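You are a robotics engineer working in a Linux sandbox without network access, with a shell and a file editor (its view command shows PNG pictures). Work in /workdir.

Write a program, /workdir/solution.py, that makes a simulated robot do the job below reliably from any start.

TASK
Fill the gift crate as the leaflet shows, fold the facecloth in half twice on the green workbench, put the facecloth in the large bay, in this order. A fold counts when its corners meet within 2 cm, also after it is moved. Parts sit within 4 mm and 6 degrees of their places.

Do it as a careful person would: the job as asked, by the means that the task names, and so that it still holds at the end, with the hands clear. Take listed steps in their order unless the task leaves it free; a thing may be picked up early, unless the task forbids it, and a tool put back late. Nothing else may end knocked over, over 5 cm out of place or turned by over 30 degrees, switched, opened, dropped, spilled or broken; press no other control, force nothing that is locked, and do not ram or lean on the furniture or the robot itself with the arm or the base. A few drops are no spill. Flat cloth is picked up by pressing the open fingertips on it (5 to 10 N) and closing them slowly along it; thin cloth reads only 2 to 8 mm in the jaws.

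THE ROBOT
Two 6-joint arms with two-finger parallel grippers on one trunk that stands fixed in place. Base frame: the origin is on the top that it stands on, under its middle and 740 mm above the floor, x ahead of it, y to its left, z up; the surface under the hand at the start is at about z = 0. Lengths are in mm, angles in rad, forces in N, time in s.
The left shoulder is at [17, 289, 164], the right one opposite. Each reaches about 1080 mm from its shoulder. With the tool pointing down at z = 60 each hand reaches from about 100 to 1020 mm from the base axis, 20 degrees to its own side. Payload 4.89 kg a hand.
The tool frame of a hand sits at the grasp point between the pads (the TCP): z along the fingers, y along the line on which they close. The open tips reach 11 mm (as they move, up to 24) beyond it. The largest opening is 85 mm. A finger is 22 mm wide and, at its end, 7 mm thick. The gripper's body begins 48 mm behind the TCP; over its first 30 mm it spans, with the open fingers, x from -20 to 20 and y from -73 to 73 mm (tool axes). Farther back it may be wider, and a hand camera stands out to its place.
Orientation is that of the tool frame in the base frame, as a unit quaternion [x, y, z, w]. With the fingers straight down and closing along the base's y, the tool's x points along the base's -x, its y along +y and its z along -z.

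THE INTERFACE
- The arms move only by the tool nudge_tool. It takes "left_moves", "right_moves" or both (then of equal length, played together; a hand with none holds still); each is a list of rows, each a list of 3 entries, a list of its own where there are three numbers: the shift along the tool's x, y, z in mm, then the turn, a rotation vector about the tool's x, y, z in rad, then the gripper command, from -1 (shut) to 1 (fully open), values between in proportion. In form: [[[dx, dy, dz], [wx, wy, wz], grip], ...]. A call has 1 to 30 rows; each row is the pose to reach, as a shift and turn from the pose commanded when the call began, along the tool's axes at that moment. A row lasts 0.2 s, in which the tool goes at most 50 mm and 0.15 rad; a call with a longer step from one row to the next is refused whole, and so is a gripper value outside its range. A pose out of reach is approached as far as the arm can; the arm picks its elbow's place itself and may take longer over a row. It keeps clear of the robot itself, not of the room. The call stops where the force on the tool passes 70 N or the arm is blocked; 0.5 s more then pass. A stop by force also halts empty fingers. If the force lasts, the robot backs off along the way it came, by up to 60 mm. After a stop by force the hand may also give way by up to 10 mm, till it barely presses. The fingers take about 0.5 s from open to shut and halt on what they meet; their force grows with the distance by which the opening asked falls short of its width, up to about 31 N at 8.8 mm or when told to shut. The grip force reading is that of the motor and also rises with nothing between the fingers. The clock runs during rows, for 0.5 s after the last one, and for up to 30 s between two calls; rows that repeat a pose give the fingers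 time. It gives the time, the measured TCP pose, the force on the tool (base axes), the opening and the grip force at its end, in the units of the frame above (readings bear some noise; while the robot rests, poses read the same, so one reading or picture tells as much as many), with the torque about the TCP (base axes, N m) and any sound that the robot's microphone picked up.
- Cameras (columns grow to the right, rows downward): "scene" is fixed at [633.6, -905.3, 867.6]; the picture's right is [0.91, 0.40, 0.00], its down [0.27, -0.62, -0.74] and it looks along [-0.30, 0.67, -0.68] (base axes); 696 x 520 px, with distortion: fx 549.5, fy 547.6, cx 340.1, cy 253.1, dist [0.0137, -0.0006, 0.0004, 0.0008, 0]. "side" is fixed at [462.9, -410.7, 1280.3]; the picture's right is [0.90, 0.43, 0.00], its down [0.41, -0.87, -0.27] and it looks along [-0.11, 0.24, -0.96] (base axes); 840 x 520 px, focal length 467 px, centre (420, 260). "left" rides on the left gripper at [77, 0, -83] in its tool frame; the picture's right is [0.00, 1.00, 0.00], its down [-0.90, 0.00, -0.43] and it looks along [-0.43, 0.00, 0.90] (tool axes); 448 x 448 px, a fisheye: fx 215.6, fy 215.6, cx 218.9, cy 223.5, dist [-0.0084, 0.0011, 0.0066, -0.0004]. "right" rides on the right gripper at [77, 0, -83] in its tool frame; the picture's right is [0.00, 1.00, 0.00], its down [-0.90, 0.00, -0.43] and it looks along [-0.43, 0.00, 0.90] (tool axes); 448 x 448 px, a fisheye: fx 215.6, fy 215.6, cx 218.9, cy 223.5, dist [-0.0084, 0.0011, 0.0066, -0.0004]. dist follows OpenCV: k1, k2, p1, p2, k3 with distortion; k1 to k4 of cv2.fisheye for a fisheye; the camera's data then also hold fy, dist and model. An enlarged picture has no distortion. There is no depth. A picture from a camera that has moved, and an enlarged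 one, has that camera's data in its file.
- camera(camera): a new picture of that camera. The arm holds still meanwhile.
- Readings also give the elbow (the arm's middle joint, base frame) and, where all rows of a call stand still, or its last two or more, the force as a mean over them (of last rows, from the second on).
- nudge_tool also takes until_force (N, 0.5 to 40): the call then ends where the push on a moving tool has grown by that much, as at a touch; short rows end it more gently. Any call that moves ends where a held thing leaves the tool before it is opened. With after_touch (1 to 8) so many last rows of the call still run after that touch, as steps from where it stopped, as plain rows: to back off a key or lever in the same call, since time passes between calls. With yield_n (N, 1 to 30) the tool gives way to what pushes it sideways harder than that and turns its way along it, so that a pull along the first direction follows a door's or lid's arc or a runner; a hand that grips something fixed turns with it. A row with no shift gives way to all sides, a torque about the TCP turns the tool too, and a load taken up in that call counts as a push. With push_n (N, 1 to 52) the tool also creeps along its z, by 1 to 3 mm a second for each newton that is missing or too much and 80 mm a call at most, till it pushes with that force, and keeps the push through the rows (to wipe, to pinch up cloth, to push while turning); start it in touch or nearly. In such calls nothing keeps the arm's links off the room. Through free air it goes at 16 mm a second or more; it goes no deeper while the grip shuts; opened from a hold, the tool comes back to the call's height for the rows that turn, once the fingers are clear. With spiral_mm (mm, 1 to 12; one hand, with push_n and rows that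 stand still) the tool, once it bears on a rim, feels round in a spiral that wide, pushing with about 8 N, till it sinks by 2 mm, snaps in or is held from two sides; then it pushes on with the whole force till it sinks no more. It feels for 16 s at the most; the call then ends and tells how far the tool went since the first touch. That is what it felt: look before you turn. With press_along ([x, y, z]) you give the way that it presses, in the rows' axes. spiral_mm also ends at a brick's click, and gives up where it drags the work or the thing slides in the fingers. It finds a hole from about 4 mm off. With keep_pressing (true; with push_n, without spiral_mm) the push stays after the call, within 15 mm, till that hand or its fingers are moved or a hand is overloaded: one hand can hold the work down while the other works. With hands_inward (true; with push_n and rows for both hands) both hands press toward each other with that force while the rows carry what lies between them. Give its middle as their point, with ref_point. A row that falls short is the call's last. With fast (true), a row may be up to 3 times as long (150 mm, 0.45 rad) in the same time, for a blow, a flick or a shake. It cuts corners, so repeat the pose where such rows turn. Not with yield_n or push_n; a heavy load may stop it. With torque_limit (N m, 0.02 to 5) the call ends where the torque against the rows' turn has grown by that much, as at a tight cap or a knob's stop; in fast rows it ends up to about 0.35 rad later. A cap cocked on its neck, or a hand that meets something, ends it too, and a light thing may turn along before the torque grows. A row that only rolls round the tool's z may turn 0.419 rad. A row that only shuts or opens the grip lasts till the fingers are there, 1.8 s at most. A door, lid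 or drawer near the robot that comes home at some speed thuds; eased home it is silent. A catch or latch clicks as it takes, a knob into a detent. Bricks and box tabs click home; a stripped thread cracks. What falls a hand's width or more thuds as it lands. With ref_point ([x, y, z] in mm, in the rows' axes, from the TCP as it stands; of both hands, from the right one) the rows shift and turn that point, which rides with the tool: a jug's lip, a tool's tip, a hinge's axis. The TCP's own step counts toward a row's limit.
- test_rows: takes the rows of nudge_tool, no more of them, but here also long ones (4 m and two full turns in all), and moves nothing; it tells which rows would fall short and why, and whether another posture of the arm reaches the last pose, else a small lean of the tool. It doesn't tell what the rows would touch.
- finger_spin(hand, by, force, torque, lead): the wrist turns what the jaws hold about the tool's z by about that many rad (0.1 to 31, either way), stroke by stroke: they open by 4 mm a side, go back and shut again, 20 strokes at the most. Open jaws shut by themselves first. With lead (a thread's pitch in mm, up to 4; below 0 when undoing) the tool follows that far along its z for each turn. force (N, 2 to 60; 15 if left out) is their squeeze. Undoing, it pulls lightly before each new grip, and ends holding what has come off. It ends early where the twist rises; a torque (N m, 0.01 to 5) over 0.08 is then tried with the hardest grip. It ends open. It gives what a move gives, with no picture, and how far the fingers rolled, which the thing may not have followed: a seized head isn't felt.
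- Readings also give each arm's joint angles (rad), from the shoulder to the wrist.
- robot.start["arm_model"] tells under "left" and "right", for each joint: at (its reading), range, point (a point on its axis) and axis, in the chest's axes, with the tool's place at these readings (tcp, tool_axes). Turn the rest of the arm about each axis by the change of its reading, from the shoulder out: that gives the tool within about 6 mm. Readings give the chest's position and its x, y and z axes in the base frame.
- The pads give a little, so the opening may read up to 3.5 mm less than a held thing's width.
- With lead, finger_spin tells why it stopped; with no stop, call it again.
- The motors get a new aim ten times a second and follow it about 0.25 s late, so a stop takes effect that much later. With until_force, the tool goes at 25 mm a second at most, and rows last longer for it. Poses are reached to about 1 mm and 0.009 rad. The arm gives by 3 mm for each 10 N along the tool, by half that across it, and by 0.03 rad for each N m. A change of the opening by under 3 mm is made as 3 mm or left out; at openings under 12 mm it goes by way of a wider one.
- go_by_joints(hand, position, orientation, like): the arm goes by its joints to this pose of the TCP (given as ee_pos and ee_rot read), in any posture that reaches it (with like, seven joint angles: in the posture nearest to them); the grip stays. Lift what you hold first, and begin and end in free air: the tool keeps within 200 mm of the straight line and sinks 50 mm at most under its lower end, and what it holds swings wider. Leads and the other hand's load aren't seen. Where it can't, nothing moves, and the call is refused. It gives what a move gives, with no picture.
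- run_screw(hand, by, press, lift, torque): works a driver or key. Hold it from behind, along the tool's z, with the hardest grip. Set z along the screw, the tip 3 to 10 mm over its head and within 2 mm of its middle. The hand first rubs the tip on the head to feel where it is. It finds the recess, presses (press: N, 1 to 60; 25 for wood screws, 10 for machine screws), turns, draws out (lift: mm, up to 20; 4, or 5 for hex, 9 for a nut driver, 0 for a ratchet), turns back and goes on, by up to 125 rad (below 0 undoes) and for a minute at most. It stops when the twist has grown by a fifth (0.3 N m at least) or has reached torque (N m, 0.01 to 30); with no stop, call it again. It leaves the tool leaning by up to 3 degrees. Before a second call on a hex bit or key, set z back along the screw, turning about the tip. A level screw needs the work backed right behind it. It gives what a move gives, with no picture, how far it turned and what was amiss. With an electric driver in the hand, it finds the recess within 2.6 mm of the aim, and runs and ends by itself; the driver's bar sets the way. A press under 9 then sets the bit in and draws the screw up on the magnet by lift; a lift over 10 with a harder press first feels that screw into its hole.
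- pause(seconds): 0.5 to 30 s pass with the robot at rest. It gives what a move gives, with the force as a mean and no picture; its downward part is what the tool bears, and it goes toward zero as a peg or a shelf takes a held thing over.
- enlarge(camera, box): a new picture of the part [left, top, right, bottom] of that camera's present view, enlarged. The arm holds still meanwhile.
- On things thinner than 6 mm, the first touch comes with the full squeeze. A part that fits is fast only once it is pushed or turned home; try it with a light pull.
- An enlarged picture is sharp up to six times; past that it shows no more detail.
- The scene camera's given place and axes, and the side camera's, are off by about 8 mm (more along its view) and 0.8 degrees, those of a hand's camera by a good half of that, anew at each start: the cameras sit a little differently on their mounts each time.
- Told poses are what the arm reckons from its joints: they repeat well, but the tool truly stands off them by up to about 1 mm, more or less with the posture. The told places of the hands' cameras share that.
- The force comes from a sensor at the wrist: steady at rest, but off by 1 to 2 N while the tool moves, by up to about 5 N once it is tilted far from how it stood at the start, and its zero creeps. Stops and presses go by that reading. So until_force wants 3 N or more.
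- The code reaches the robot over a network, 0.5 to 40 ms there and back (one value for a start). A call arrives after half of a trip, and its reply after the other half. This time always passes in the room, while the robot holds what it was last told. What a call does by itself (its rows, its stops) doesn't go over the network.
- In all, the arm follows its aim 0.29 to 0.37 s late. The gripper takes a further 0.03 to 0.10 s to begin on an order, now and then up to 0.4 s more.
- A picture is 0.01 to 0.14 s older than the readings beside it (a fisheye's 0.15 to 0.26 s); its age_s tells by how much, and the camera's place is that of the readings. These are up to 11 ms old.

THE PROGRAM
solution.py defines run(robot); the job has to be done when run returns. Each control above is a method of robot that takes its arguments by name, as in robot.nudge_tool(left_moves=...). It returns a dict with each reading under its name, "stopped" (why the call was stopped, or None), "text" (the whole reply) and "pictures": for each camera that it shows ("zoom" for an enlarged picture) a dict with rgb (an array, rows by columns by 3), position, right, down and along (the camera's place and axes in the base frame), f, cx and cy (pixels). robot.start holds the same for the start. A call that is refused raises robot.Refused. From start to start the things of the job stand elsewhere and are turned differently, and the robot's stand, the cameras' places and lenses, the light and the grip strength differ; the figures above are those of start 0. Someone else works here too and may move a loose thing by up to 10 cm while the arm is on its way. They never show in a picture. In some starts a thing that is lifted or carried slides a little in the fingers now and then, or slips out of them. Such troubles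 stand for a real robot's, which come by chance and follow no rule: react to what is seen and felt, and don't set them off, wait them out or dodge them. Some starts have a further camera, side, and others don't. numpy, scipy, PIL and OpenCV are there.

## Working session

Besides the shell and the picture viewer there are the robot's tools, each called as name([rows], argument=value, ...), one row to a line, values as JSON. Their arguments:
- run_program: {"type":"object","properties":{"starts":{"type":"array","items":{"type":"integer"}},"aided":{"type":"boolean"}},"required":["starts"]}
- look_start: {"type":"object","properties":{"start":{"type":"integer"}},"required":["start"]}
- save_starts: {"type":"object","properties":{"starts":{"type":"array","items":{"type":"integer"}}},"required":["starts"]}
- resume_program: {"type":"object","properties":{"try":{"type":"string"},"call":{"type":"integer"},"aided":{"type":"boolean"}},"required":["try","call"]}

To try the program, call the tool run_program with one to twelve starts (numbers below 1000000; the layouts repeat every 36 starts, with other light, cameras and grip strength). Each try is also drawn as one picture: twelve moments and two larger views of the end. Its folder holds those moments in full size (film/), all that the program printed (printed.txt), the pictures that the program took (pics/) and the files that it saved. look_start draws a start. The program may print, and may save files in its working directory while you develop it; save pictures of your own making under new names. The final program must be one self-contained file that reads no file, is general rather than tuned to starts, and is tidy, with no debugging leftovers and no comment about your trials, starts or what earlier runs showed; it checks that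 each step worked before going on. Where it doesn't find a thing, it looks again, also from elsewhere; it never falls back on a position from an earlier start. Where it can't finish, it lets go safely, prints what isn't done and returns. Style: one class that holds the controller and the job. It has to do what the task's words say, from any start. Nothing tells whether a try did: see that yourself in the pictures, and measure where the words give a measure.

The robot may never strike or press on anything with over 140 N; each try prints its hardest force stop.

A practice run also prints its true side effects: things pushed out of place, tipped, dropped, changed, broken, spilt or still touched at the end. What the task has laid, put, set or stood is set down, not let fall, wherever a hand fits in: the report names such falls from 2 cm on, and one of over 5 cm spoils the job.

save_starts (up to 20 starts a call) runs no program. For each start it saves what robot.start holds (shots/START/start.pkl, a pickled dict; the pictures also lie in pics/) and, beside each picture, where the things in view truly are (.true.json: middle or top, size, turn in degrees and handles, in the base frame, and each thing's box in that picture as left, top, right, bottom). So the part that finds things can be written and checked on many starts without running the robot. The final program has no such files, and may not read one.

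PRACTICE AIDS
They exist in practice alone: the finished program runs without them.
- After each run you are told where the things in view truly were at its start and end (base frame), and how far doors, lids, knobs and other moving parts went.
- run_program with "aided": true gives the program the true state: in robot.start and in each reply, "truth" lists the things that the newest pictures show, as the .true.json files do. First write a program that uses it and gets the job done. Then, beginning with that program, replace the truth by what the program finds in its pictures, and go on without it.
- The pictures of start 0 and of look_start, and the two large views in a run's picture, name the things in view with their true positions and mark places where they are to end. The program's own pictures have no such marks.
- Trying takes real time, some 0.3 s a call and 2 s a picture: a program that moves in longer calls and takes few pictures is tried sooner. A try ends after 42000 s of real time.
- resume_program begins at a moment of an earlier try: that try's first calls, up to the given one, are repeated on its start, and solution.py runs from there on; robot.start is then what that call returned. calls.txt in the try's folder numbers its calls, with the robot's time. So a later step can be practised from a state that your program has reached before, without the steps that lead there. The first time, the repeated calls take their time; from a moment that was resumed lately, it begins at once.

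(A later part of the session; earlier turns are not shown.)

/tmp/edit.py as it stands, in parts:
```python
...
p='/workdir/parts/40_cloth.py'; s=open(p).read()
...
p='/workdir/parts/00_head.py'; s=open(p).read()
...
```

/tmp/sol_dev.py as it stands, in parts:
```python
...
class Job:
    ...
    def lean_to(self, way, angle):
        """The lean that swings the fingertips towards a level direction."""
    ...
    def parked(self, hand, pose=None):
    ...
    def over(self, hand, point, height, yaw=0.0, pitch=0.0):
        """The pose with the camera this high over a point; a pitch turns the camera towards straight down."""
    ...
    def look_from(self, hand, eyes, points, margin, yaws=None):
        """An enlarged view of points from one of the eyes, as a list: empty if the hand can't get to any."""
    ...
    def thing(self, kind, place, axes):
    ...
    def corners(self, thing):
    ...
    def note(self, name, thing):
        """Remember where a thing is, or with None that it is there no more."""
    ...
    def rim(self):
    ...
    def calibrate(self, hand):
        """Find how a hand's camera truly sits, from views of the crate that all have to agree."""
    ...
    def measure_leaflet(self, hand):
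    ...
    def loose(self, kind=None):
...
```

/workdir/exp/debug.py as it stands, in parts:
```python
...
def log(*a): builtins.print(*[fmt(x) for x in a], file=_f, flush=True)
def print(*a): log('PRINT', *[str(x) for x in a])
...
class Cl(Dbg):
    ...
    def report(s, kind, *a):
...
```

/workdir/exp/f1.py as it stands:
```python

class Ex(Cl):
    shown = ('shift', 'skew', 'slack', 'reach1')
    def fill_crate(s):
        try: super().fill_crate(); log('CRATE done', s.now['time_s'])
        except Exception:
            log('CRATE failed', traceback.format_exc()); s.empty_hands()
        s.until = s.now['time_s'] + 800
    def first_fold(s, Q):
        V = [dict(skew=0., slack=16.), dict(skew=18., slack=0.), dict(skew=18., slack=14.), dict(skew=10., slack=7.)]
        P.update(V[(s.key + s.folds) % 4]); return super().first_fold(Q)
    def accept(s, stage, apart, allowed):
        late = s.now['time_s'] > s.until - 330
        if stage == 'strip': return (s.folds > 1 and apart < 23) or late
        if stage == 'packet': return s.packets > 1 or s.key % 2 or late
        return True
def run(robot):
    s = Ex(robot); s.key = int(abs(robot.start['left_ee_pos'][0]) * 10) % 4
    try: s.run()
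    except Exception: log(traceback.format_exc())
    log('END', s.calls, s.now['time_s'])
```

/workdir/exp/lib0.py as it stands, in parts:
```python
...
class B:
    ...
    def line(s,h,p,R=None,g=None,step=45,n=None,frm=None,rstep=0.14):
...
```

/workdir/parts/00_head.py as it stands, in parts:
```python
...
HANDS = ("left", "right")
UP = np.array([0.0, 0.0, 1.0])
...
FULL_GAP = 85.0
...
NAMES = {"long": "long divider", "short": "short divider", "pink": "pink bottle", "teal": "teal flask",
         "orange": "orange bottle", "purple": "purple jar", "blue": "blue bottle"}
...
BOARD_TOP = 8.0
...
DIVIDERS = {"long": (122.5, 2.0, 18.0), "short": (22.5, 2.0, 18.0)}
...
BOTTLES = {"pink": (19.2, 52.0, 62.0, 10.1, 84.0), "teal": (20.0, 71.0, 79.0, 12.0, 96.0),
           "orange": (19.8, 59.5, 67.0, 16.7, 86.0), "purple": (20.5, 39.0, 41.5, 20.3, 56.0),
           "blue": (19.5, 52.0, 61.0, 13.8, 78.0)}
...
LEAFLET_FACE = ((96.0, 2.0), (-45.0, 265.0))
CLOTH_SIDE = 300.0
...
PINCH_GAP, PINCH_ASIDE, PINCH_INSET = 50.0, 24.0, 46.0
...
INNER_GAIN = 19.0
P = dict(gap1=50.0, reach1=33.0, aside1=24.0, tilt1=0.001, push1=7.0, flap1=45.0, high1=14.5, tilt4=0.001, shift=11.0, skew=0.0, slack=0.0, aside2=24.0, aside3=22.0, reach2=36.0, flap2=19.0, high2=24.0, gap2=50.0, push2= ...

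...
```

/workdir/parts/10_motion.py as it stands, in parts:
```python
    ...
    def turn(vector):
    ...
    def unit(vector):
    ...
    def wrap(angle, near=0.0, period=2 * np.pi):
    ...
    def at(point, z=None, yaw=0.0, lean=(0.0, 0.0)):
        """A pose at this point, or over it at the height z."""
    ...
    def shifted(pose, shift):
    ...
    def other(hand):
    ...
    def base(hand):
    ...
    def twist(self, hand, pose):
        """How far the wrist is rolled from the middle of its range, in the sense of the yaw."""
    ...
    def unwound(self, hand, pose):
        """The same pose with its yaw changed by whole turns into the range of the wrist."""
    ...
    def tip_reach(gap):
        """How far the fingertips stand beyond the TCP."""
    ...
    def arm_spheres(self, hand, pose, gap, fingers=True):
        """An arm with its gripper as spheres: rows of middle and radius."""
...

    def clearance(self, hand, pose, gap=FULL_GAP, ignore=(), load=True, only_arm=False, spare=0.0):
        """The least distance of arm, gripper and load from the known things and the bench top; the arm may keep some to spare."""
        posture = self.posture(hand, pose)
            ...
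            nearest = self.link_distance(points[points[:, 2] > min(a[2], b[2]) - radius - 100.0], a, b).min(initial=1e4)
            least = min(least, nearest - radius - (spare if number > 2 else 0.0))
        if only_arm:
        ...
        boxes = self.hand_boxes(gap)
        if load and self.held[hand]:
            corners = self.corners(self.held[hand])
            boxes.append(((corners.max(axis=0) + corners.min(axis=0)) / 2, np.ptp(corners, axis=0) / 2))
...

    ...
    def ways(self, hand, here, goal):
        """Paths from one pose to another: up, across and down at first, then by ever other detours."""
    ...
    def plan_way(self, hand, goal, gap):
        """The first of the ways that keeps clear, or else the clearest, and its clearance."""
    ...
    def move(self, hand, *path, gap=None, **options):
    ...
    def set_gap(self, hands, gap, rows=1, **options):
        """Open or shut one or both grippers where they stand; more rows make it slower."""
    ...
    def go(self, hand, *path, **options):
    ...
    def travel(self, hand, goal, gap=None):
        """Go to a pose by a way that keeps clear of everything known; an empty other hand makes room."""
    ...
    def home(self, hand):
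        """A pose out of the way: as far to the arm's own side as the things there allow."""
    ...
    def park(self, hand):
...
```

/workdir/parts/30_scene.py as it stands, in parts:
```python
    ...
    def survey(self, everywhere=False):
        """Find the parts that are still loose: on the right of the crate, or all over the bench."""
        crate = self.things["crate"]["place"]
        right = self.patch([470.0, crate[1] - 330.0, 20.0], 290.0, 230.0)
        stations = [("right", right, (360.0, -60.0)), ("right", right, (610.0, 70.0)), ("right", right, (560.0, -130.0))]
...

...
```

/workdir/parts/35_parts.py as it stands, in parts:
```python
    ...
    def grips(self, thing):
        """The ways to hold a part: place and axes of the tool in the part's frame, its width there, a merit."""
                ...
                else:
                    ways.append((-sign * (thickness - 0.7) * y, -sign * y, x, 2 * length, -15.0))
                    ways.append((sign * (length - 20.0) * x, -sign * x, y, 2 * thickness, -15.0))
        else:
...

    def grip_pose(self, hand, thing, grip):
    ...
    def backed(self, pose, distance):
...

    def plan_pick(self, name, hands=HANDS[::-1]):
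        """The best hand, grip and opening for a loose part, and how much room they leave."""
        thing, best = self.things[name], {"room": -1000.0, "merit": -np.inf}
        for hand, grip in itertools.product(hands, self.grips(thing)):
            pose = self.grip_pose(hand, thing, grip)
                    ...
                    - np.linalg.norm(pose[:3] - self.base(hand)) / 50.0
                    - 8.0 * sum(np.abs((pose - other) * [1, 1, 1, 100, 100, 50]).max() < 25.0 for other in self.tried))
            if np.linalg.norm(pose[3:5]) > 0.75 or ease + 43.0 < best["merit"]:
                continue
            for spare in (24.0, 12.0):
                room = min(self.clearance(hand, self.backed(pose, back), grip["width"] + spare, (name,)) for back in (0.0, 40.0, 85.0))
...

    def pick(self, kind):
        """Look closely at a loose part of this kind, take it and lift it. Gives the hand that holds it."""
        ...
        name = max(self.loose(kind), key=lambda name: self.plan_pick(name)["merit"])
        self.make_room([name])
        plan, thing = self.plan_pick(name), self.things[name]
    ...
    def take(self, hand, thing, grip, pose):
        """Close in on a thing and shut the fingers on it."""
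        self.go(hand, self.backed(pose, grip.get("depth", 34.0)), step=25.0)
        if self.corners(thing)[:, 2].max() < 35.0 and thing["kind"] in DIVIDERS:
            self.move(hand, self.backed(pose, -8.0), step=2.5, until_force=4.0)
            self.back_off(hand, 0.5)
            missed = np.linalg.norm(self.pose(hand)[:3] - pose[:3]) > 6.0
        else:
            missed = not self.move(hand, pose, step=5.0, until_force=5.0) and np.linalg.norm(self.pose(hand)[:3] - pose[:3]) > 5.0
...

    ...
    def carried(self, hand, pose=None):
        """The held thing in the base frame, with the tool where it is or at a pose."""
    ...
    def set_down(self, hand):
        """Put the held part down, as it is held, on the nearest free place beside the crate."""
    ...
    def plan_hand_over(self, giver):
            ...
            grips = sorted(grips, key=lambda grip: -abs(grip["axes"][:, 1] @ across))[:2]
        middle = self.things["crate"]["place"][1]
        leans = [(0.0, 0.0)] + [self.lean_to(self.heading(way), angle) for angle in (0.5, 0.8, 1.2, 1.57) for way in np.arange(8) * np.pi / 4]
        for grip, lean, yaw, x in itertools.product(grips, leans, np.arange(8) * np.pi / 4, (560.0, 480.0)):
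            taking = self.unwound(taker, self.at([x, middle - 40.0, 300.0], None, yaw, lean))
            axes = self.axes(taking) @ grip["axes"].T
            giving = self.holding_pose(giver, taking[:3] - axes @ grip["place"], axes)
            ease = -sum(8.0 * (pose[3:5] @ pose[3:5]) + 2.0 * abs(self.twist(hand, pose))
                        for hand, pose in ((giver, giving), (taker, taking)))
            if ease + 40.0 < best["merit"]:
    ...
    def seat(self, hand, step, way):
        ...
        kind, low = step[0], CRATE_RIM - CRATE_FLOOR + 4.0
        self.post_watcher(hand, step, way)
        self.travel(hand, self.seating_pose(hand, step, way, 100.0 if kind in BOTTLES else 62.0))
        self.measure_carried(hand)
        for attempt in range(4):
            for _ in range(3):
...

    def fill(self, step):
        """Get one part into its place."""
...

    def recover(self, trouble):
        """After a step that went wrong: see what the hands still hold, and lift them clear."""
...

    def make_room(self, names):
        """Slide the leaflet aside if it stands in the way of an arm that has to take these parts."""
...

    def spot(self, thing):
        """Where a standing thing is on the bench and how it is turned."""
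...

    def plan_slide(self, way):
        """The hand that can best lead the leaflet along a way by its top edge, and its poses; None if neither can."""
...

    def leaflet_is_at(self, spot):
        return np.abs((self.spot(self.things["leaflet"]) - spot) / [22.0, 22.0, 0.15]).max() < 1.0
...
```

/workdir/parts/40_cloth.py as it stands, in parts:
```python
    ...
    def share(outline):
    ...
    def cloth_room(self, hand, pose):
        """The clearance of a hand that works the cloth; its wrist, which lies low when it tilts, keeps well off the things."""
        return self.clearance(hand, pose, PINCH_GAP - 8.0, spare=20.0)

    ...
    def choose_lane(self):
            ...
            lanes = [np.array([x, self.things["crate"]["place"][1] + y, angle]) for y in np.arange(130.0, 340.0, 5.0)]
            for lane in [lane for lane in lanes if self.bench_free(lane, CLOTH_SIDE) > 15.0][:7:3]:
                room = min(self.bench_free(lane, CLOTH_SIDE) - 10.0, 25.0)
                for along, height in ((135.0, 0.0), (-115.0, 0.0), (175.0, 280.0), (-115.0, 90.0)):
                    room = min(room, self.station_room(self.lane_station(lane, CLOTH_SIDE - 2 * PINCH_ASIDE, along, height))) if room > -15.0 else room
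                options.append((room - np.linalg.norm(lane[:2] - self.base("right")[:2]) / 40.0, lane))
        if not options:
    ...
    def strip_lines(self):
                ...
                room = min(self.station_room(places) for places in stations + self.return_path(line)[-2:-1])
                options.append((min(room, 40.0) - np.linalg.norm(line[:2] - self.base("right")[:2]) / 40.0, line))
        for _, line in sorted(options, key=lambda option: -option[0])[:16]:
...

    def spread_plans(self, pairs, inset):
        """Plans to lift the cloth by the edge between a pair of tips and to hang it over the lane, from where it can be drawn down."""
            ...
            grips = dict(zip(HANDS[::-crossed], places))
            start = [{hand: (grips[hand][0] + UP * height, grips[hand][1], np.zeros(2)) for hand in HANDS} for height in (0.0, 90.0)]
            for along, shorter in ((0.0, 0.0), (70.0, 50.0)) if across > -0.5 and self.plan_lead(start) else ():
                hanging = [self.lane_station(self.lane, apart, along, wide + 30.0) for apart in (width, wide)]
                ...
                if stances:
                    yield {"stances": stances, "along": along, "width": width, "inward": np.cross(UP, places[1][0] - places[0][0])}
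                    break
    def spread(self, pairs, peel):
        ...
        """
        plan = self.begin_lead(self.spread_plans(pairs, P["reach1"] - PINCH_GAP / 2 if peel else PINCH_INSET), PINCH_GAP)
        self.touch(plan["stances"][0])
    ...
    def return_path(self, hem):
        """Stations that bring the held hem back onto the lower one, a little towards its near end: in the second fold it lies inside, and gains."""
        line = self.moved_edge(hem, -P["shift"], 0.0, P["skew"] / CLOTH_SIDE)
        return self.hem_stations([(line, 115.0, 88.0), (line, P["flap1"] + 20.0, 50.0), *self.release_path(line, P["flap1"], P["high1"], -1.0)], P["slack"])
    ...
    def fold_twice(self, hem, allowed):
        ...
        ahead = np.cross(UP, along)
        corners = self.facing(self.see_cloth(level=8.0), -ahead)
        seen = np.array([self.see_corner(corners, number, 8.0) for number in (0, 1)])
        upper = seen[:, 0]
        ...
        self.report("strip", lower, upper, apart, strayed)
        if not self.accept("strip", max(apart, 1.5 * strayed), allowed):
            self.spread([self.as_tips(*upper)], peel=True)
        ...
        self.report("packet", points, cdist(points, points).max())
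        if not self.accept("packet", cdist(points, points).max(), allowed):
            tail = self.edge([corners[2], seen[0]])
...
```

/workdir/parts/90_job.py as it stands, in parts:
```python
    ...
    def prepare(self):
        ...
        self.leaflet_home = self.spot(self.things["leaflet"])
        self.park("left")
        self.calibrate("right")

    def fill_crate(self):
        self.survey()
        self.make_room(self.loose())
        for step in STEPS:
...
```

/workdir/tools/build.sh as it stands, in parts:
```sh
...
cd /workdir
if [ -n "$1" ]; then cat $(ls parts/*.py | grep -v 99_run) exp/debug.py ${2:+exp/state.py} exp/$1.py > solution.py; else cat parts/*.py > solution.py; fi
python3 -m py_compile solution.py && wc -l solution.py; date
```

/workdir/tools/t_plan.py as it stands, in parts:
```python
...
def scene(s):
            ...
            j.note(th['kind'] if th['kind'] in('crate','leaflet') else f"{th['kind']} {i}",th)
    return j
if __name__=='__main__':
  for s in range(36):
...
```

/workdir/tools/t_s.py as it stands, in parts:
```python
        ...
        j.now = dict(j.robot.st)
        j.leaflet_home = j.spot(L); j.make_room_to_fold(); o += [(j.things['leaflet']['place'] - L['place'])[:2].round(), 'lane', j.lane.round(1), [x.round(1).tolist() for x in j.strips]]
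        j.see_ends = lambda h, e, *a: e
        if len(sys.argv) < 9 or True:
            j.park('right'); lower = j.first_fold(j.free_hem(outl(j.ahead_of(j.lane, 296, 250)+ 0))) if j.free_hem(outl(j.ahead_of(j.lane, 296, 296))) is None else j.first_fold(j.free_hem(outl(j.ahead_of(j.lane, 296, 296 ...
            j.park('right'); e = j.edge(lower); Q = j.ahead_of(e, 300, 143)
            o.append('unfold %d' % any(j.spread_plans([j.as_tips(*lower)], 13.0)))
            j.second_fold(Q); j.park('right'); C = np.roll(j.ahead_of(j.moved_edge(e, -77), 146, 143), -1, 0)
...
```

```bash
cd /workdir; cp -r parts parts_053; python3 - <<'E'
import re
def sub(f, a, b, n=1):
    s=open(f).read(); assert s.count(a)==n, (f, a, s.count(a)); open(f,'w').write(s.replace(a,b))
M='parts/10_motion.py'; A='parts/35_parts.py'; C='parts/40_cloth.py'; J='parts/90_job.py'; H='parts/00_head.py'
# --- clearance for cloth work
sub(M,'''load=True, only_arm=False, spare=0.0):
        """The least distance of arm, gripper and load from the known things and the bench top; the arm may keep some to spare."""''',
'''load=True, only_arm=False, pinching=False):
        """The least distance of arm, gripper and load from the known things and the bench top.

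        A hand that pinches cloth has none of the things between its fingers, and its low wrist keeps farther off them.
        """''')
sub(M,'(spare if number > 2 else 0.0)','(20.0 if pinching and number > 2 else 0.0)')
sub(M,'''        if load and self.held[hand]:
            corners''','''        if pinching:
            boxes.append(((0.0, 0.0, self.tip_reach(gap) - 19.0), (11.0, gap / 2, 19.0)))
        if load and self.held[hand]:
            corners''')
sub(C,'''        """The clearance of a hand that works the cloth; its wrist, which lies low when it tilts, keeps well off the things."""
        return self.clearance(hand, pose, PINCH_GAP - 8.0, spare=20.0)''','''        return self.clearance(hand, pose, PINCH_GAP - 8.0, pinching=True)''')
# --- grips
sub(A,'''                    ways.append((-sign * (thickness - 0.7) * y, -sign * y, x, 2 * length, -15.0))
''','''                    ways += [(sign * (height - 20.0) * z, -sign * self.turn(swing * y) @ z, y, 2 * thickness, -8.0) for swing in (0.35, -0.35)]
                    ways += [(aside * z - sign * (thickness - 0.7) * y, -sign * y, x, 2 * length, -15.0 - abs(aside) / 4) for aside in (0.0, 11.0, -11.0)]
''')
sub(A,'''                    - 8.0 * sum(np.abs((pose - other) * [1, 1, 1, 100, 100, 50]).max() < 25.0 for other in self.tried))''',
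'''                    - 8.0 * sum(self.alike(pose, other) for other in self.tried))''')
sub(A,'''            for spare in (24.0, 12.0):''','''            for spare in (10.0,) if self.lies_low(thing) else (24.0, 12.0):''')
sub(A,'''    def plan_pick(self, name, hands=HANDS[::-1]):''','''    def alike(self, pose, other):
        """Whether the fingers stand at the same places in two poses."""
        return np.abs(np.r_[pose[:3] - other[:3], 40.0 * (pose[3:5] - other[3:5]), 25.0 * self.wrap(pose[5] - other[5], 0.0, np.pi)]).max() < 8.0

    def lies_low(self, thing):
        return thing["kind"] in DIVIDERS and self.corners(thing)[:, 2].max() < 30.0

    def plan_pick(self, name):''')
sub(A,'itertools.product(hands, self.grips(thing))','itertools.product(HANDS[::-1], self.grips(thing))')
sub(A,'''        self.go(hand, self.backed(pose, grip.get("depth", 34.0)), step=25.0)
        if self.corners(thing)[:, 2].max() < 35.0 and thing["kind"] in DIVIDERS:''','''        self.go(hand, self.backed(pose, 34.0), step=25.0)
        if self.lies_low(thing):''')
sub(A,'''            missed = np.linalg.norm(self.pose(hand)[:3] - pose[:3]) > 6.0
''','''            tips = self.backed(self.pose(hand), -self.tip_reach(grip["gap"]))[2]
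            missed = tips > max(self.corners(thing)[:, 2].min(), BOARD_TOP) + 4.0
''')
sub(A,'self.make_room([name])','self.make_room_to_pick([name])')
# --- hand-over lower
sub(A,'''        middle = self.things["crate"]["place"][1]
        leans''','''        crate = self.things["crate"]["place"]
        leans''')
sub(A,'''        for grip, lean, yaw, x in itertools.product(grips, leans, np.arange(8) * np.pi / 4, (560.0, 480.0)):
            taking = self.unwound(taker, self.at([x, middle - 40.0, 300.0], None, yaw, lean))''',
'''        for z, x, grip, lean, yaw in itertools.product((200.0, 300.0), (40.0, -40.0), grips, leans, np.arange(8) * np.pi / 4):
            taking = self.unwound(taker, self.at(crate + [x, -40.0, z], None, yaw, lean))''')
sub(A,'''            ease = -sum(8.0 * (pose[3:5] @ pose[3:5]) + 2.0 * abs(self.twist(hand, pose))
                        for hand, pose in ((giver, giving), (taker, taking)))''','''            ease = -z / 12.0 - sum(8.0 * (pose[3:5] @ pose[3:5]) + 2.0 * abs(self.twist(hand, pose))
                                   for hand, pose in ((giver, giving), (taker, taking)))''')
# --- fill
s=open(A).read(); a=s.index('    def fill(self, step):'); b=s.index('    def recover(self')
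s=s[:a]+'''    def bring(self, step, afresh):
        """Get a part into a hand that can hold it over its place; afresh, what is held is first set down. Gives that hand and its way round."""
        for hand in [hand for hand in HANDS if self.held[hand] and afresh]:
            self.set_down(hand)
        hand = next((hand for hand in HANDS if self.held[hand]), None) or self.pick(step[0])
        if self.plan_seating(hand, step) is None:
            hand = self.hand_over(hand)
        way = self.plan_seating(hand, step)
        if way is None:
            raise RuntimeError(f"the {NAMES[step[0]]} cannot be held over its place")
        return hand, way

    def fill(self, step):
        """Get one part into its place. If it slips out of the fingers over the crate, it may have dropped into that."""
        self.tried, seating = [], None
        for attempt in range(12):
            try:
                if seating is None or self.held[seating]:
                    seating = None
                    seating, way = self.bring(step, attempt % 3 == 2)
                    self.seat(seating, step, way)
                hand, seating = seating, None
                if not self.in_place(hand, step):
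                    raise RuntimeError(f"the {NAMES[step[0]]} is not seen in its place")
                self.seated.append(step)
                self.note("crate", self.things["crate"])
                return
            except RuntimeError as trouble:
                self.recover(trouble)
        raise RuntimeError(f"the {NAMES[step[0]]} is not in its place")

'''+s[b:]
a=s.index('    def make_room(self, names):'); b=s.index('    def spot(self')
s=s[:a]+'''    def make_room(self, poses, hands=HANDS):
        """If the leaflet stands in the way of the arms at these poses, one of the hands slides it to the left."""
        leaflet, cloud = self.things["leaflet"], self.obstacles["leaflet"]
        arms = np.concatenate([self.arm_spheres(hand, pose, 50.0) for hand, pose in poses])
        shifts = sorted(itertools.product((0.0, 25.0, -25.0), np.arange(0.0, 260.0, 20.0), [0.0]), key=lambda shift: 2.0 * abs(shift[0]) + shift[1])
        for shift in (shift for shift in shifts if (cdist(arms[:, :3], cloud + shift) - arms[:, 3:]).min() > (14.0 if any(shift) else 0.0)):
            if not any(shift) or self.slide_leaflet(self.spot(leaflet) + shift, hands):
                return

    def make_room_to_pick(self, names):
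        leaflet, rooms = self.things["leaflet"], [self.plan_pick(name)["room"] for name in names]
        self.note("leaflet", None)
        plans = [self.plan_pick(name) for name in names] if min(rooms, default=9.0) < 8.0 else []
        self.note("leaflet", leaflet)
        if any(room < min(plan["room"], 8.0) - 2.0 for room, plan in zip(rooms, plans)):
            self.make_room([(plan["hand"], self.backed(plan["pose"], back)) for plan in plans if "pose" in plan for back in (0.0, 85.0)])

'''+s[b:]
a=s.index('    def plan_slide(self'); b=s.index('    def leaflet_is_at(')
s=s[:a]+'''    def slide_plans(self, way, hands):
        """Hands that can lead the leaflet along a way by its top edge, with their poses; the easiest first."""
        (front, foot), (back, top) = LEAFLET_FACE
        down = self.unit([front - back, 0.0, foot - top])
        normal, plans = np.cross(down, [0.0, 1.0, 0.0]), []
        for hand, y, swing, sign in itertools.product(hands, np.arange(-180.0, 181.0, 45.0), (0.0, 0.5, -0.5), (1.0, -1.0)):
            along = self.turn(swing * normal) @ down
            grip = {"place": np.array([back, y, top]) + 24.0 * (down - along), "axes": np.c_[np.cross(sign * normal, along), sign * normal, along]}
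            poses, room = [], np.inf
            for spot in way[::-1]:
                poses.insert(0, self.grip_pose(hand, self.note_leaflet(spot), grip))
                room = min(room, *(self.clearance(hand, self.backed(poses[0], distance), only_arm=True) for distance in (0.0, 80.0)))
            merit = (min(room, 22.0) - abs(y) / 60.0 - 4.0 * abs(swing) - max(abs(self.twist(hand, pose)) for pose in poses)
                     - max(np.linalg.norm(poses[0][:3] - self.base(hand)) - 450.0, 0.0) / 50.0)
            if room > 8.0 and np.ptp(poses, axis=0)[5] < np.pi:
                plans.append((merit, hand, poses))
        return [plan[1:] for plan in sorted(plans, key=lambda plan: -plan[0])]

    def slide_leaflet(self, goal, hands=HANDS):
        """Take the leaflet by its top edge and slide it over the bench to a spot. False if that cannot be done."""
        way = self.leaflet_way(goal)
        for hand, poses in self.slide_plans(way, hands)[:8] if way else ():
            self.park(self.other(hand))
            if self.plan_way(hand, self.backed(poses[0], 80.0), FULL_GAP)[0] < 2.0:
                continue
            self.travel(hand, self.backed(poses[0], 80.0), gap=50.0)
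            self.go(hand, poses[0], step=15.0)
            self.set_gap(hand, 0.0, rows=6)
            if self.move(hand, *(self.shifted(pose, UP * 1.5) for pose in poses), poses[-1], step=10.0):
                self.note_leaflet(goal)
            self.set_gap(hand, 40.0, rows=3)
            self.go(hand, self.backed(self.pose(hand), 80.0), step=20.0)
            self.measure_leaflet(hand)
            return True
        return False

'''+s[b:]
open(A,'w').write(s)
sub(J,'''        self.park("left")
        self.calibrate("right")''','''        reaches = ([-97.0, 100.0, 60.0], [20.0, 0.0, 190.0], [100.0, -250.0, 30.0], [60.0, -400.0, 30.0])
        self.make_room([("right", self.at(self.things["crate"]["place"] + reach)) for reach in reaches], ["left"])
        self.park("left")
        self.calibrate("right")''')
sub(J,'self.make_room(self.loose())','self.make_room_to_pick(self.loose())')
E
cat > tools/t_c.py <<'E'
# offline crate-phase dry run: leaflet slide, calibration poses, pick rooms, seat ways, watcher, hand-over
from fake import *
for s in map(int, sys.argv[1:]):
    j = scene(s); o = ['%2d' % s]; t0 = time.time()
    if 'leaflet' not in j.things: j.note('leaflet', j.thing('leaflet', j.things['crate']['place'] + [-325, -55, 0], j.turn([0, 0, -0.12])))
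    j.note_leaflet(j.spot(j.things['leaflet']) - [6, 0, 0]); loose = {n: j.things[n] for n in j.loose()}
    for n in loose: j.note(n, None)
    j.robot = Fake(j); j.now = dict(j.robot.st); L = j.things['leaflet']; j.leaflet_home = j.spot(L)
    j.measure_leaflet = lambda h: o.append('slid %s %s' % (h[0], (j.spot(j.things['leaflet']) - j.leaflet_home)[:2].round()))
    j.look = lambda *a: None
    try:
        if s % 36 == 6: p = j.home('right'); j.robot.st['right_ee_pos'] = list(p[:3]); j.now = dict(j.robot.st)
        j.travel('left', j.over('left', (490, 60), 540., 0., .3))
        reaches = ([-97.0, 100.0, 60.0], [20.0, 0.0, 190.0], [100.0, -250.0, 30.0], [60.0, -400.0, 30.0])
        j.make_room([("right", j.at(j.things["crate"]["place"] + r)) for r in reaches], ["left"]); j.park('left')
        n = 0; side = -1
        for x, y, z, yaw in ((-30.0, 150.0, 470.0, 0.2), (70.0, -110.0, 430.0, -1.4), (20.0, 0.0, 270.0, -2.9), (10.0, 30.0, 260.0, -1.5), (0.0, 0.0, 265.0, 0.1), (10.0, 40.0, 330.0, 1.2)):
            n += len(j.look_from('right', [j.things["crate"]["place"] + [x + out, side * y, z + rise] for rise in (0.0, 50.0) for out in (0.0, 50.0)], j.rim(), 25., [side * yaw, side * yaw * .8]))
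        o.append('cal %d' % n)
        for k, t in loose.items(): j.note(k, t)
        j.make_room_to_pick(j.loose())
        for step in S.STEPS:
            kind = step[0]
            if not j.loose(kind): o.append('%s?' % kind); j.seated.append(step); j.note('crate', j.things['crate']); continue
            plans = {n: j.plan_pick(n) for n in j.loose(kind)}; n = max(plans, key=lambda n: plans[n]['merit']); p = plans[n]; h = p['hand']; T = j.things[n]
            if p['room'] < 4: o.append('%s room %.0f' % (kind, p['room']))
            j.travel(h, j.backed(p['pose'], 85.), gap=p['gap']); j.note(n, None)
            j.held[h] = dict(j.thing(kind, -p['axes'].T @ p['place'], p['axes'].T), width=p['width']); j.gap[h] = p['width']; j.move(h, j.shifted(p['pose'], S.UP * 110))
            if j.plan_seating(h, step) is None:
                q = j.plan_hand_over(h); k = j.other(h); j.park(k); j.travel(h, q['giving']); tp = j.grip_pose(k, j.carried(h), q); j.travel(k, j.backed(tp, 110.), gap=q['gap']); j.move(k, tp)
                o.append('ho %s z%.0f' % (kind, tp[2])); j.held[k] = dict(j.thing(kind, -q['axes'].T @ q['place'], q['axes'].T), width=q['width']); j.held[h] = None; j.gap[k] = q['width']
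                j.move(h, j.backed(j.pose(h), 90.)); j.park(h); h = k
            way = j.plan_seating(h, step)
            if way is None: o.append('NOSEAT ' + kind)
            else: j.post_watcher(h, step, way); j.travel(h, j.seating_pose(h, step, way, 100.))
            if kind == 'short' and np.linalg.norm(p['pose'][3:5]) > .3: o.append('swung')
            j.held[h] = None; j.seated.append(step); j.note('crate', j.things['crate'])
    except (RuntimeError, KeyError) as e: o.append('FAIL %s %s' % (kind if 'kind' in dir() else '', e))
    print(*o, '%.0fs' % (time.time() - t0), sep=' | ', flush=True)
E
cd tools; (timeout 550 python3 t_c.py $(seq 0 2 35) > /tmp/a.txt 2>&1 &) ; timeout 550 python3 t_c.py $(seq 1 2 35) > /tmp/b.txt 2>&1; sleep 5; sort -n /tmp/a.txt /tmp/b.txt | cut -c1-200
```

```text
 0 | slid l [  0. 120.] | cal 6 | ho purple z200 | 7s
 1 | slid l [ 0. 60.] | cal 5 | ho orange z200 | 8s
 2 | slid l [  0. 100.] | cal 5 | ho pink z200 | 7s
 3 | slid l [  0. 120.] | cal 6 | 6s
 4 | cal 5 | 6s
 5 | slid l [ 0. 60.] | cal 5 | ho long z200 | ho pink z200 | 10s
 6 | cal 5 | FAIL long no clear way for the left arm | 19s
 7 | slid l [ 0. 60.] | cal 5 | 6s
 8 | slid l [  0. 140.] | cal 5 | 6s
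 9 | slid l [ 0. 60.] | cal 5 | long room -2 | ho long z200 | 10s
10 | slid l [ 0. 20.] | cal 5 | ho orange z200 | ho purple z200 | FAIL purple no clear way for the right arm | 9s
11 | slid l [ 25. 120.] | cal 6 | swung | ho teal z200 | ho orange z200 | 11s
12 | slid l [ 0. 80.] | cal 6 | 8s
13 | slid l [ 0. 60.] | cal 5 | swung | 9s
14 | slid l [ 0. 80.] | cal 6 | short room -3 | 8s
15 | slid l [ 0. 40.] | cal 5 | 7s
16 | slid l [ 0. 80.] | cal 5 | 6s
17 | slid l [  0. 160.] | cal 6 | 7s
18 | cal 5 | short room 2 | ho purple z200 | 11s
19 | cal 5 | 7s
20 | FAIL blue no clear way for the right arm | 0s
21 | cal 0 | FAIL long there is no place to watch the crate from | 22s
22 | slid l [  0. 120.] | cal 5 | 7s
23 | slid l [ 0. 20.] | cal 5 | 20s
24 | cal 5 | swung | 7s
25 | slid l [  0. 120.] | cal 6 | 7s
26 | slid l [  0. 120.] | cal 6 | 6s
27 | slid l [ 0. 60.] | cal 5 | 6s
28 | slid l [ 0. 60.] | cal 5 | 6s
29 | slid l [  0. 120.] | cal 6 | ho teal z200 | 9s
30 | cal 6 | slid r [  0. 160.] | ho orange z200 | 16s
31 | slid l [ 0. 20.] | cal 5 | 6s
32 | slid l [ 0. 60.] | cal 5 | ho pink z200 | ho purple z200 | 9s
33 | slid l [25. 20.] | cal 5 | 7s
34 | cal 5 | 6s
35 | slid l [ 0. 60.] | cal 5 | ho orange z200 | 8s
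```

```bash
cd /workdir; for s in 5 6 7 13 20 21 27 32; do echo -n "$s: "; grep -h "note.* leaflet leaflet@" runs/*_start$s/log.txt 2>/dev/null | sed -n 2p | cut -c1-140; echo; done | grep -v '^$'; cd tools; python3 - <<'E'
from t_plan import *
for s in (6,20,21,27,30):
    st=start(s); j=scene(s); print(s, j.things['crate']['place'][:2], st['left_ee_pos'], st['right_ee_pos'])
j=scene(14)
for n in j.loose(): print(n, j.things[n]['place'], j.things[n]['axes'][:,0].round(2))
E
```

```text
5:    note v7 leaflet leaflet@[218.1, -22.4, -0.0] z[0.0, 0.0, 1.0] yaw-5.0 sup0.68
6:    note v13 leaflet leaflet@[219.1, -128.6, -0.0] z[0.0, 0.0, 1.0] yaw3.5 sup0.62
7:    note v7 leaflet leaflet@[215.2, -20.6, 0.0] z[0.0, 0.0, 1.0] yaw-11.5 sup0.66
13:    note v7 leaflet leaflet@[221.1, -18.3, 0.0] z[0.0, 0.0, 1.0] yaw1.6 sup0.60
20: 
21: 
27: 
32:    note v13 leaflet leaflet@[238.4, -67.3, 0.0] z[0.0, 0.0, 1.0] yaw-9.8 sup0.61
6 [ 504. -104.] [643.9, 98.8, 249.3] [207.6, -592.9, 291.2]
20 [507. -56.] [610.4, 157.4, 264.9] [504.0, -344.2, 306.6]
21 [496. -58.] [556.4, 72.2, 311.7] [541.1, -431.6, 269.0]
27 [566.   8.] [577.7, 217.2, 293.7] [625.4, -355.6, 333.7]
30 [ 490. -110.] [637.5, 81.7, 290.9] [293.0, -255.2, 246.4]
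long 0 [ 500. -233.   26.] [-1.  0.  0.]
short 0 [ 599. -290.   26.] [0. 1. 0.]
short 1 [ 533. -290.   26.] [0. 1. 0.]
short 2 [ 467. -290.   26.] [0. 1. 0.]
short 3 [ 401. -290.   26.] [0. 1. 0.]
pink 0 [ 357. -459.   42.] [1. 0. 0.]
teal 0 [ 662. -292.   48.] [1. 0. 0.]
orange 0 [ 681. -428.   43.] [1. 0. 0.]
purple 0 [ 333. -268.   28.] [1. 0. 0.]
blue 0 [ 550. -360.   47.] [1. 0. 0.]
```

```bash
cd /workdir; python3 - <<'E'
def sub(f, a, b, n=1):
    s=open(f).read(); assert s.count(a)==n, (f, a, s.count(a)); open(f,'w').write(s.replace(a,b))
A='parts/35_parts.py'
sub(A,'''                    ways += [(sign * (height - 20.0) * z, -sign * self.turn(swing * y) @ z, y, 2 * thickness, -8.0) for swing in (0.35, -0.35)]
''','''                    for depth, swing in ((14.0, 0.0), (17.0, 0.3), (17.0, -0.3), (15.0, 0.55), (15.0, -0.55)):
                        way = -sign * self.turn(swing * y) @ z
                        ways.append((sign * (height - depth / 2) * z + depth / 2 * way, way, y, 2 * thickness, -8.0))
''')
sub('tools/t_plan.py','''    return j
if __name__''','''    L={5:(224,-22,-5),6:(225,-128,3.5),7:(221,-20,-11.5),13:(227,-18,1.6),32:(244,-67,-10),20:(205,-80,0),21:(200,-80,0),27:(230,-40,0)}.get(s%36)
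    if L and 'leaflet' not in j.things: j.note('leaflet',j.thing('leaflet',[L[0],L[1],0],j.turn([0,0,np.radians(L[2])])))
    return j
if __name__''')
sub('tools/t_c.py',"except (RuntimeError, KeyError) as e: o.append('FAIL %s %s' % (kind if 'kind' in dir() else '', e))","except (RuntimeError, KeyError) as e: o.append('FAIL %s %s %s' % (e, [(f.name, f.line[-70:]) for f in traceback.extract_tb(e.__traceback__)[:-1]], [j.pose(h).round(1) for h in S.HANDS]))")
E
cd tools; timeout 550 python3 t_c.py 5 6 7 10 13 14 20 21 24 27 30 32 11 2>&1 | cut -c1-420
```

```text
 5 | slid l [ 0. 40.] | cal 5 | ho long z200 | ho pink z200 | 11s
 6 | slid l [  0. 120.] | cal 6 | 7s
 7 | slid l [ 0. 40.] | cal 5 | 8s
10 | slid l [ 0. 20.] | cal 5 | ho orange z200 | ho purple z200 | FAIL no clear way for the right arm [('<module>', 'watcher(h, step, way); j.travel(h, j.seating_pose(h, step, way, 100.))'), ('post_watcher', 'self.travel(watcher, pose, gap=FULL_GAP)')] [array([608. , -44. , 200. ,  -0.6,   0.6,   0.8]), array([ 470.8, -292.9,  420. ,   -0. ,   -0. ,   -0. ])] | 8s
13 | cal 5 | swung | 8s
14 | slid l [ 0. 80.] | cal 6 | swung | 9s
20 | slid l [  0. 100.] | cal 6 | ho pink z200 | 8s
21 | slid l [  0. 100.] | cal 6 | 6s
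24 | cal 5 | swung | 9s
27 | slid l [ 0. 40.] | cal 5 | 7s
30 | cal 6 | slid r [  0. 160.] | ho orange z200 | 16s
32 | slid l [ 0. 80.] | cal 5 | ho pink z200 | ho purple z200 | 8s
11 | slid l [ 25. 120.] | cal 6 | swung | ho teal z200 | ho orange z200 | 10s
```

```bash
cd /workdir; python3 - <<'E'
def sub(f, a, b, n=1):
    s=open(f).read(); assert s.count(a)==n, (f, a, s.count(a)); open(f,'w').write(s.replace(a,b))
A='parts/35_parts.py'; C='parts/40_cloth.py'; H='parts/00_head.py'
sub(A,'''        self.post_watcher(hand, step, way)
        self.travel(hand, self.seating_pose(hand, step, way, 100.0 if kind in BOTTLES else 62.0))
''','''        self.travel(hand, self.seating_pose(hand, step, way, 100.0 if kind in BOTTLES else 62.0))
        self.post_watcher(hand, step, way)
''')
sub('tools/t_c.py',"j.post_watcher(h, step, way); j.travel(h, j.seating_pose(h, step, way, 100.))","j.travel(h, j.seating_pose(h, step, way, 100.)); j.post_watcher(h, step, way)")
sub('tools/t_c.py',"    j.look = lambda *a: None\n","    j.look = lambda *a: None; pk = j.park; np_ = [0]\n    def park(h): np_[0] += not j.parked(h); pk(h)\n    j.park = park\n")
sub('tools/t_c.py',"print(*o, '%.0fs'","print(*o, 'parks %d' % np_[0], '%.0fs'")
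sub(C,'''            for lane in [lane for lane in lanes if self.bench_free(lane, CLOTH_SIDE) > 15.0][:7:3]:
                room = min(self.bench_free(lane, CLOTH_SIDE) - 10.0, 25.0)
''','''            for lane in [lane for lane in lanes if self.bench_free(lane, CLOTH_SIDE) > 15.0][:10:3]:
                room = 20.0
''')
sub(C,'''                options.append((room - np.linalg.norm(lane[:2] - self.base("right")[:2]) / 40.0, lane))''',
'''                free = min(self.bench_free(lane, CLOTH_SIDE), 55.0)
                options.append((room + 0.5 * free - np.linalg.norm(lane[:2] - self.base("right")[:2]) / 40.0, lane))''')
sub(C,'''                options.append((min(room, 40.0) - np.linalg.norm(line[:2]''','''                free = min(self.bench_free(line, CLOTH_SIDE / 2), 45.0)
                options.append((min(room, 40.0) + free - np.linalg.norm(line[:2]''')
sub(C,'line = self.moved_edge(hem, -P["shift"], 0.0, P["skew"] / CLOTH_SIDE)','line = self.moved_edge(hem, -P["shift"])')
sub(H,'flap1=45.0','flap1=36.0'); sub(H,'skew=0.0, slack=0.0','peel=-0.1, slack=16.0')
sub(C,'''    def spread_plans(self, pairs, inset):''','''    def spread_plans(self, pairs, inset, tilt):''')
sub(C,'''            start = [{hand: (grips[hand][0] + UP * height, grips[hand][1], np.zeros(2)) for hand in HANDS} for height in (0.0, 90.0)]
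''','''            inward = np.cross(UP, places[1][0] - places[0][0])
            start = [{hand: (grips[hand][0] + UP * height, grips[hand][1], self.lean_to(inward, tilt)) for hand in HANDS} for height in (0.0, 90.0)]
''')
sub(C,'"inward": np.cross(UP, places[1][0] - places[0][0])}','"inward": inward}')
sub(C,'''self.spread_plans(pairs, P["reach1"] - PINCH_GAP / 2 if peel else PINCH_INSET)''','''self.spread_plans(pairs, *((P["reach1"] - PINCH_GAP / 2, P["peel"]) if peel else (PINCH_INSET, 0.0)))''')
sub('tools/t_s.py',"[j.as_tips(*lower)], 13.0)","[j.as_tips(*lower)], 8.0, -.1)")
sub('tools/t_s.py',"'lane', j.lane.round(1), [x.round(1).tolist() for x in j.strips]]","'lane', j.lane.round(1), round(j.bench_free(j.lane, 300)), [round(j.bench_free(x, 150)) for x in j.strips], 'sp', [int(bool(j.plan_lead([j.lane_station(j.lane, 252, 0, 282)] + j.spread_path(252, k)))) for k in (0, 60)]]")
sub('tools/t_s.py',"; o.append('f1 %s' % j.edge(lower).round(1))","; o.append('f1')")
E
cd tools; (timeout 570 python3 t_s.py $(seq 0 2 35) > /tmp/a.txt 2>&1 &) ; timeout 570 python3 t_s.py $(seq 1 2 35) > /tmp/b.txt 2>&1; sleep 5; sort -n /tmp/a.txt /tmp/b.txt | sed 's/reopen \[1, 1, 1\] out of bay True away/ok/' | cut -c1-200
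```

```text
 0 [0. 0.] lane [420.  175.   -0.2] 56 [50, 50, 49, 39] sp [1, 1] f1 unfold 1 ok back 53s
 1 slid by left [   2. -110.] lane [420. 201.   0.] 60 [50, 57, 43, 52] sp [1, 1] f1 unfold 1 ok slid by left back 91s
 2 slid by left [  49. -110.] lane [400. 184.   0.] 63 [54, 57, 49, 58] sp [1, 1] f1 unfold 1 ok slid by left back 87s
 3 [0. 0.] lane [400.  176.   -0.6] 51 [48, 53, 48, 50] sp [1, 1] f1 unfold 1 ok back 47s
 4 slid by right [   3. -110.] lane [440. 238.   0.] 49 [53, 49, 50, 51] sp [1, 1] f1 unfold 1 ok slid by right back 96s
 5 slid by right [  14. -110.] lane [420. 211.   0.] 61 [46, 49, 55, 46] sp [1, 1] f1 unfold 1 ok slid by right back 97s
 6 [0. 0.] lane [420.  126.   -0.2] 60 [52, 52, 54, 51] sp [1, 1] f1 unfold 1 ok back 52s
 7 slid by right [  17. -110.] lane [420. 200.   0.] 59 [52, 59, 44, 49] sp [1, 1] f1 unfold 1 ok slid by right back 103s
 8 slid by right [  26. -110.] lane [400. 169.   0.] 62 [57, 57, 56, 49] sp [1, 1] f1 unfold 1 ok slid by right back 120s
 9 [0. 0.] lane [400. 227.   0.] 62 [51, 43, 48, 50] sp [1, 1] f1 unfold 1 ok back 56s
10 slid by left [  11. -110.] lane [440. 191.   0.] 63 [51, 44, 59, 49] sp [1, 1] f1 unfold 1 reopen [1, 0, 1] out of bay True away slid by left back 123s
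11 [0. 0.] lane [380.  142.   -0.2] 60 [56, 51, 51, 49] sp [1, 1] f1 unfold 1 ok back 58s
13 [0. 0.] lane [460.  227.   -0.2] 57 [49, 49, 50, 56] sp [1, 1] f1 unfold 1 ok back 61s
```

```bash
cd /workdir; cat tools/rp.py; for s in 1 2 6 7 10 13 17 23 24 25 33 35; do echo -n "$s: "; grep -A60 "STAGE fold1" runs/053_start$s/log.txt | awk '/STAGE fold1/{f=1} f&&/^RECT/{printf "%s/%s ", $(NF-1), $NF; f=0}'; echo; done
```

```text
# rp.py run : cloth stages with measures and truth; offsets are (along near->far, out beyond the hem)
import sys,re,json,glob,itertools,numpy as np
for run in sorted(glob.glob('/workdir/runs/%s*'%sys.argv[1]),key=lambda r:int(r.split('start')[1].split('_')[0])):
    if len(sys.argv)>2 and run.split('start')[1] not in sys.argv[2:]: continue
    o=[run.split('start')[1]+':']; idx=None; L=open(run+'/log.txt').read().split('\n'); st=False
    for l in L:
        if l.startswith('STAGE'): o.append(l.split()[1][0].upper()+l.split()[1][-1]); st=True
        if l.startswith('RECT'): o.append(l.split()[-1][1:])
        if l.startswith('PRINT') and st and 'done' not in l: o.append('!'+l[20:50])
        if not l.startswith('REPORT'): continue
        r=json.loads(l[7:])
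        if r['kind']=='ends' or not r['own']: continue
        K=np.array(r['own'],float); d=r['data']
        if r['kind']=='strip':
            lo,up=np.array(d[0]),np.array(d[1]); al=(lo[1]-lo[0])[:2]; al/=np.linalg.norm(al); out=np.array([al[1],-al[0]])
            f=lambda v:'(%d,%d)'%(round(v[:2]@al),round(v[:2]@out))
            A,D=min(((a,b) for a in range(4) for b in ((a+1)%4,(a-1)%4)),key=lambda p:np.linalg.norm((K[list(p)]-lo)[:,:2],axis=1).sum()+3*K[list(p),2].sum())
            B=[k for k in ((A+1)%4,(A-1)%4) if k!=D][0]; C=6-A-B-D; idx=[A,B,C,D]
            o.append('\n    strip %s true %s%s seen %s%s apart %d stray %d |'%('/'.join('%d'%x for x in r['P'].values()),f(K[B]-K[A]),f(K[C]-K[D]),f(up[0]-lo[0]),f(up[1]-lo[1]),d[2],d[3]))
        elif idx:
            if r['kind']=='bay': a=r['yaw']; al=np.array([np.sin(a),-np.cos(a)]); out=np.array([al[1],-al[0]])
            o.append('%s %s MAX %d seen %d |'%(r['kind'],''.join(f(K[k]-K[idx[0]]) for k in idx[1:]),max(np.hypot(*(p-q)[:2]) for p,q in itertools.combinations(K,2)),d[1]))
    if st: print(*o)
1: 0.95/0.5 0.94/0.49 0.94/0.51 
2: 
6: 0.96/0.49 0.97/0.51 
7: 0.95/0.5 0.97/0.5 
10: 
13: 0.84/0.78 0.96/0.49 
17: 0.94/0.49 0.96/0.51 
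23: 0.95/0.5 
24: 0.96/0.5 0.9/0.48 0.96/0.44 
25: 0.9/0.74 0.89/0.32 0.96/0.48 
33: 0.96/0.5 0.94/0.5 
35: 0.93/0.5 0.97/0.5 
```

```bash
cd /workdir; python3 - <<'E'
def sub(f, a, b, n=1):
    s=open(f).read(); assert s.count(a)==n, (f, a, s.count(a)); open(f,'w').write(s.replace(a,b))
C='parts/40_cloth.py'
sub(C,'''        corners = self.facing(self.see_cloth(level=8.0), -ahead)
        seen = np.array(''','''        outline = self.see_cloth(level=8.0)
        corners = self.facing(outline, -ahead)
        seen = np.array(''')
sub(C,'''        if not self.accept("strip", max(apart, 1.5 * strayed), allowed):''','''        if self.share(outline) < 0.465 or not self.accept("strip", max(apart, 1.5 * strayed), allowed):''')
sub(C,'''cdist(points, points).max(), allowed):''','''cdist(points, points).max(), allowed + 8.0):''')
s=open('tools/build.sh').read().replace('else cat parts/*.py > solution.py; fi',"else cat parts/*.py | grep -v 'self.report(' > solution.py; fi"); open('tools/build.sh','w').write(s)
open('exp/f2.py','w').write('''
class Ex(Cl):
    shown = ('slack', 'flap1')
    def fill_crate(s):
        try: super().fill_crate(); log('CRATE done', s.now['time_s'])
        except Exception:
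            log('CRATE failed', traceback.format_exc()); s.empty_hands()
        s.until = s.now['time_s'] + 900
    def first_fold(s, Q):
        V = [dict(slack=16., flap1=36.), dict(slack=12., flap1=38.), dict(slack=16., flap1=32.)]
        P.update(V[(s.key + s.folds) % 3]); return super().first_fold(Q)
    peels = 0
    def spread(s, pairs, peel):
        if peel: P['peel'] = (-.08, -.17)[(s.key // 2 + s.peels) % 2]; s.peels += 1; log('STAGE', 'Z%d' % (P['peel'] < -.1), s.calls)
        super().spread(pairs, peel)
    def accept(s, stage, apart, allowed):
        if s.now['time_s'] > s.until - 300: return True
        if stage == 'strip' and s.folds == 1 and s.key % 2: return False
        if stage == 'packet' and s.packets == 1 and s.key % 4 == 0: return False
        return apart <= allowed
def run(robot):
    s = Ex(robot); s.key = int(abs(robot.start['left_ee_pos'][0]) * 10) % 12; log('KEY', s.key)
    try: s.run()
    except Exception: log(traceback.format_exc())
    log('END', s.calls, s.now['time_s'])
''')
E
tools/build.sh f2; cd tools; (timeout 300 python3 t_c.py 10 5 32 11 > /tmp/c.txt 2>&1; timeout 3000 python3 t_s.py 12 14 $(seq 15 35) > /tmp/a.txt 2>&1 &) ; sleep 45; cat /tmp/c.txt | cut -c1-250
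```

```text
2406 solution.py
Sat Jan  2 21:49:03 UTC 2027
10 | slid l [ 0. 20.] | cal 5 | ho orange z200 | ho purple z200 | parks 7 | 9s
 5 | slid l [ 0. 40.] | cal 5 | ho long z200 | ho pink z200 | parks 7 | 10s
32 | slid l [ 0. 80.] | cal 5 | ho pink z200 | ho purple z200 | parks 8 | 9s
11 | slid l [ 25. 120.] | cal 6 | swung | ho teal z200 | ho orange z200 | parks 7 | 23s
```

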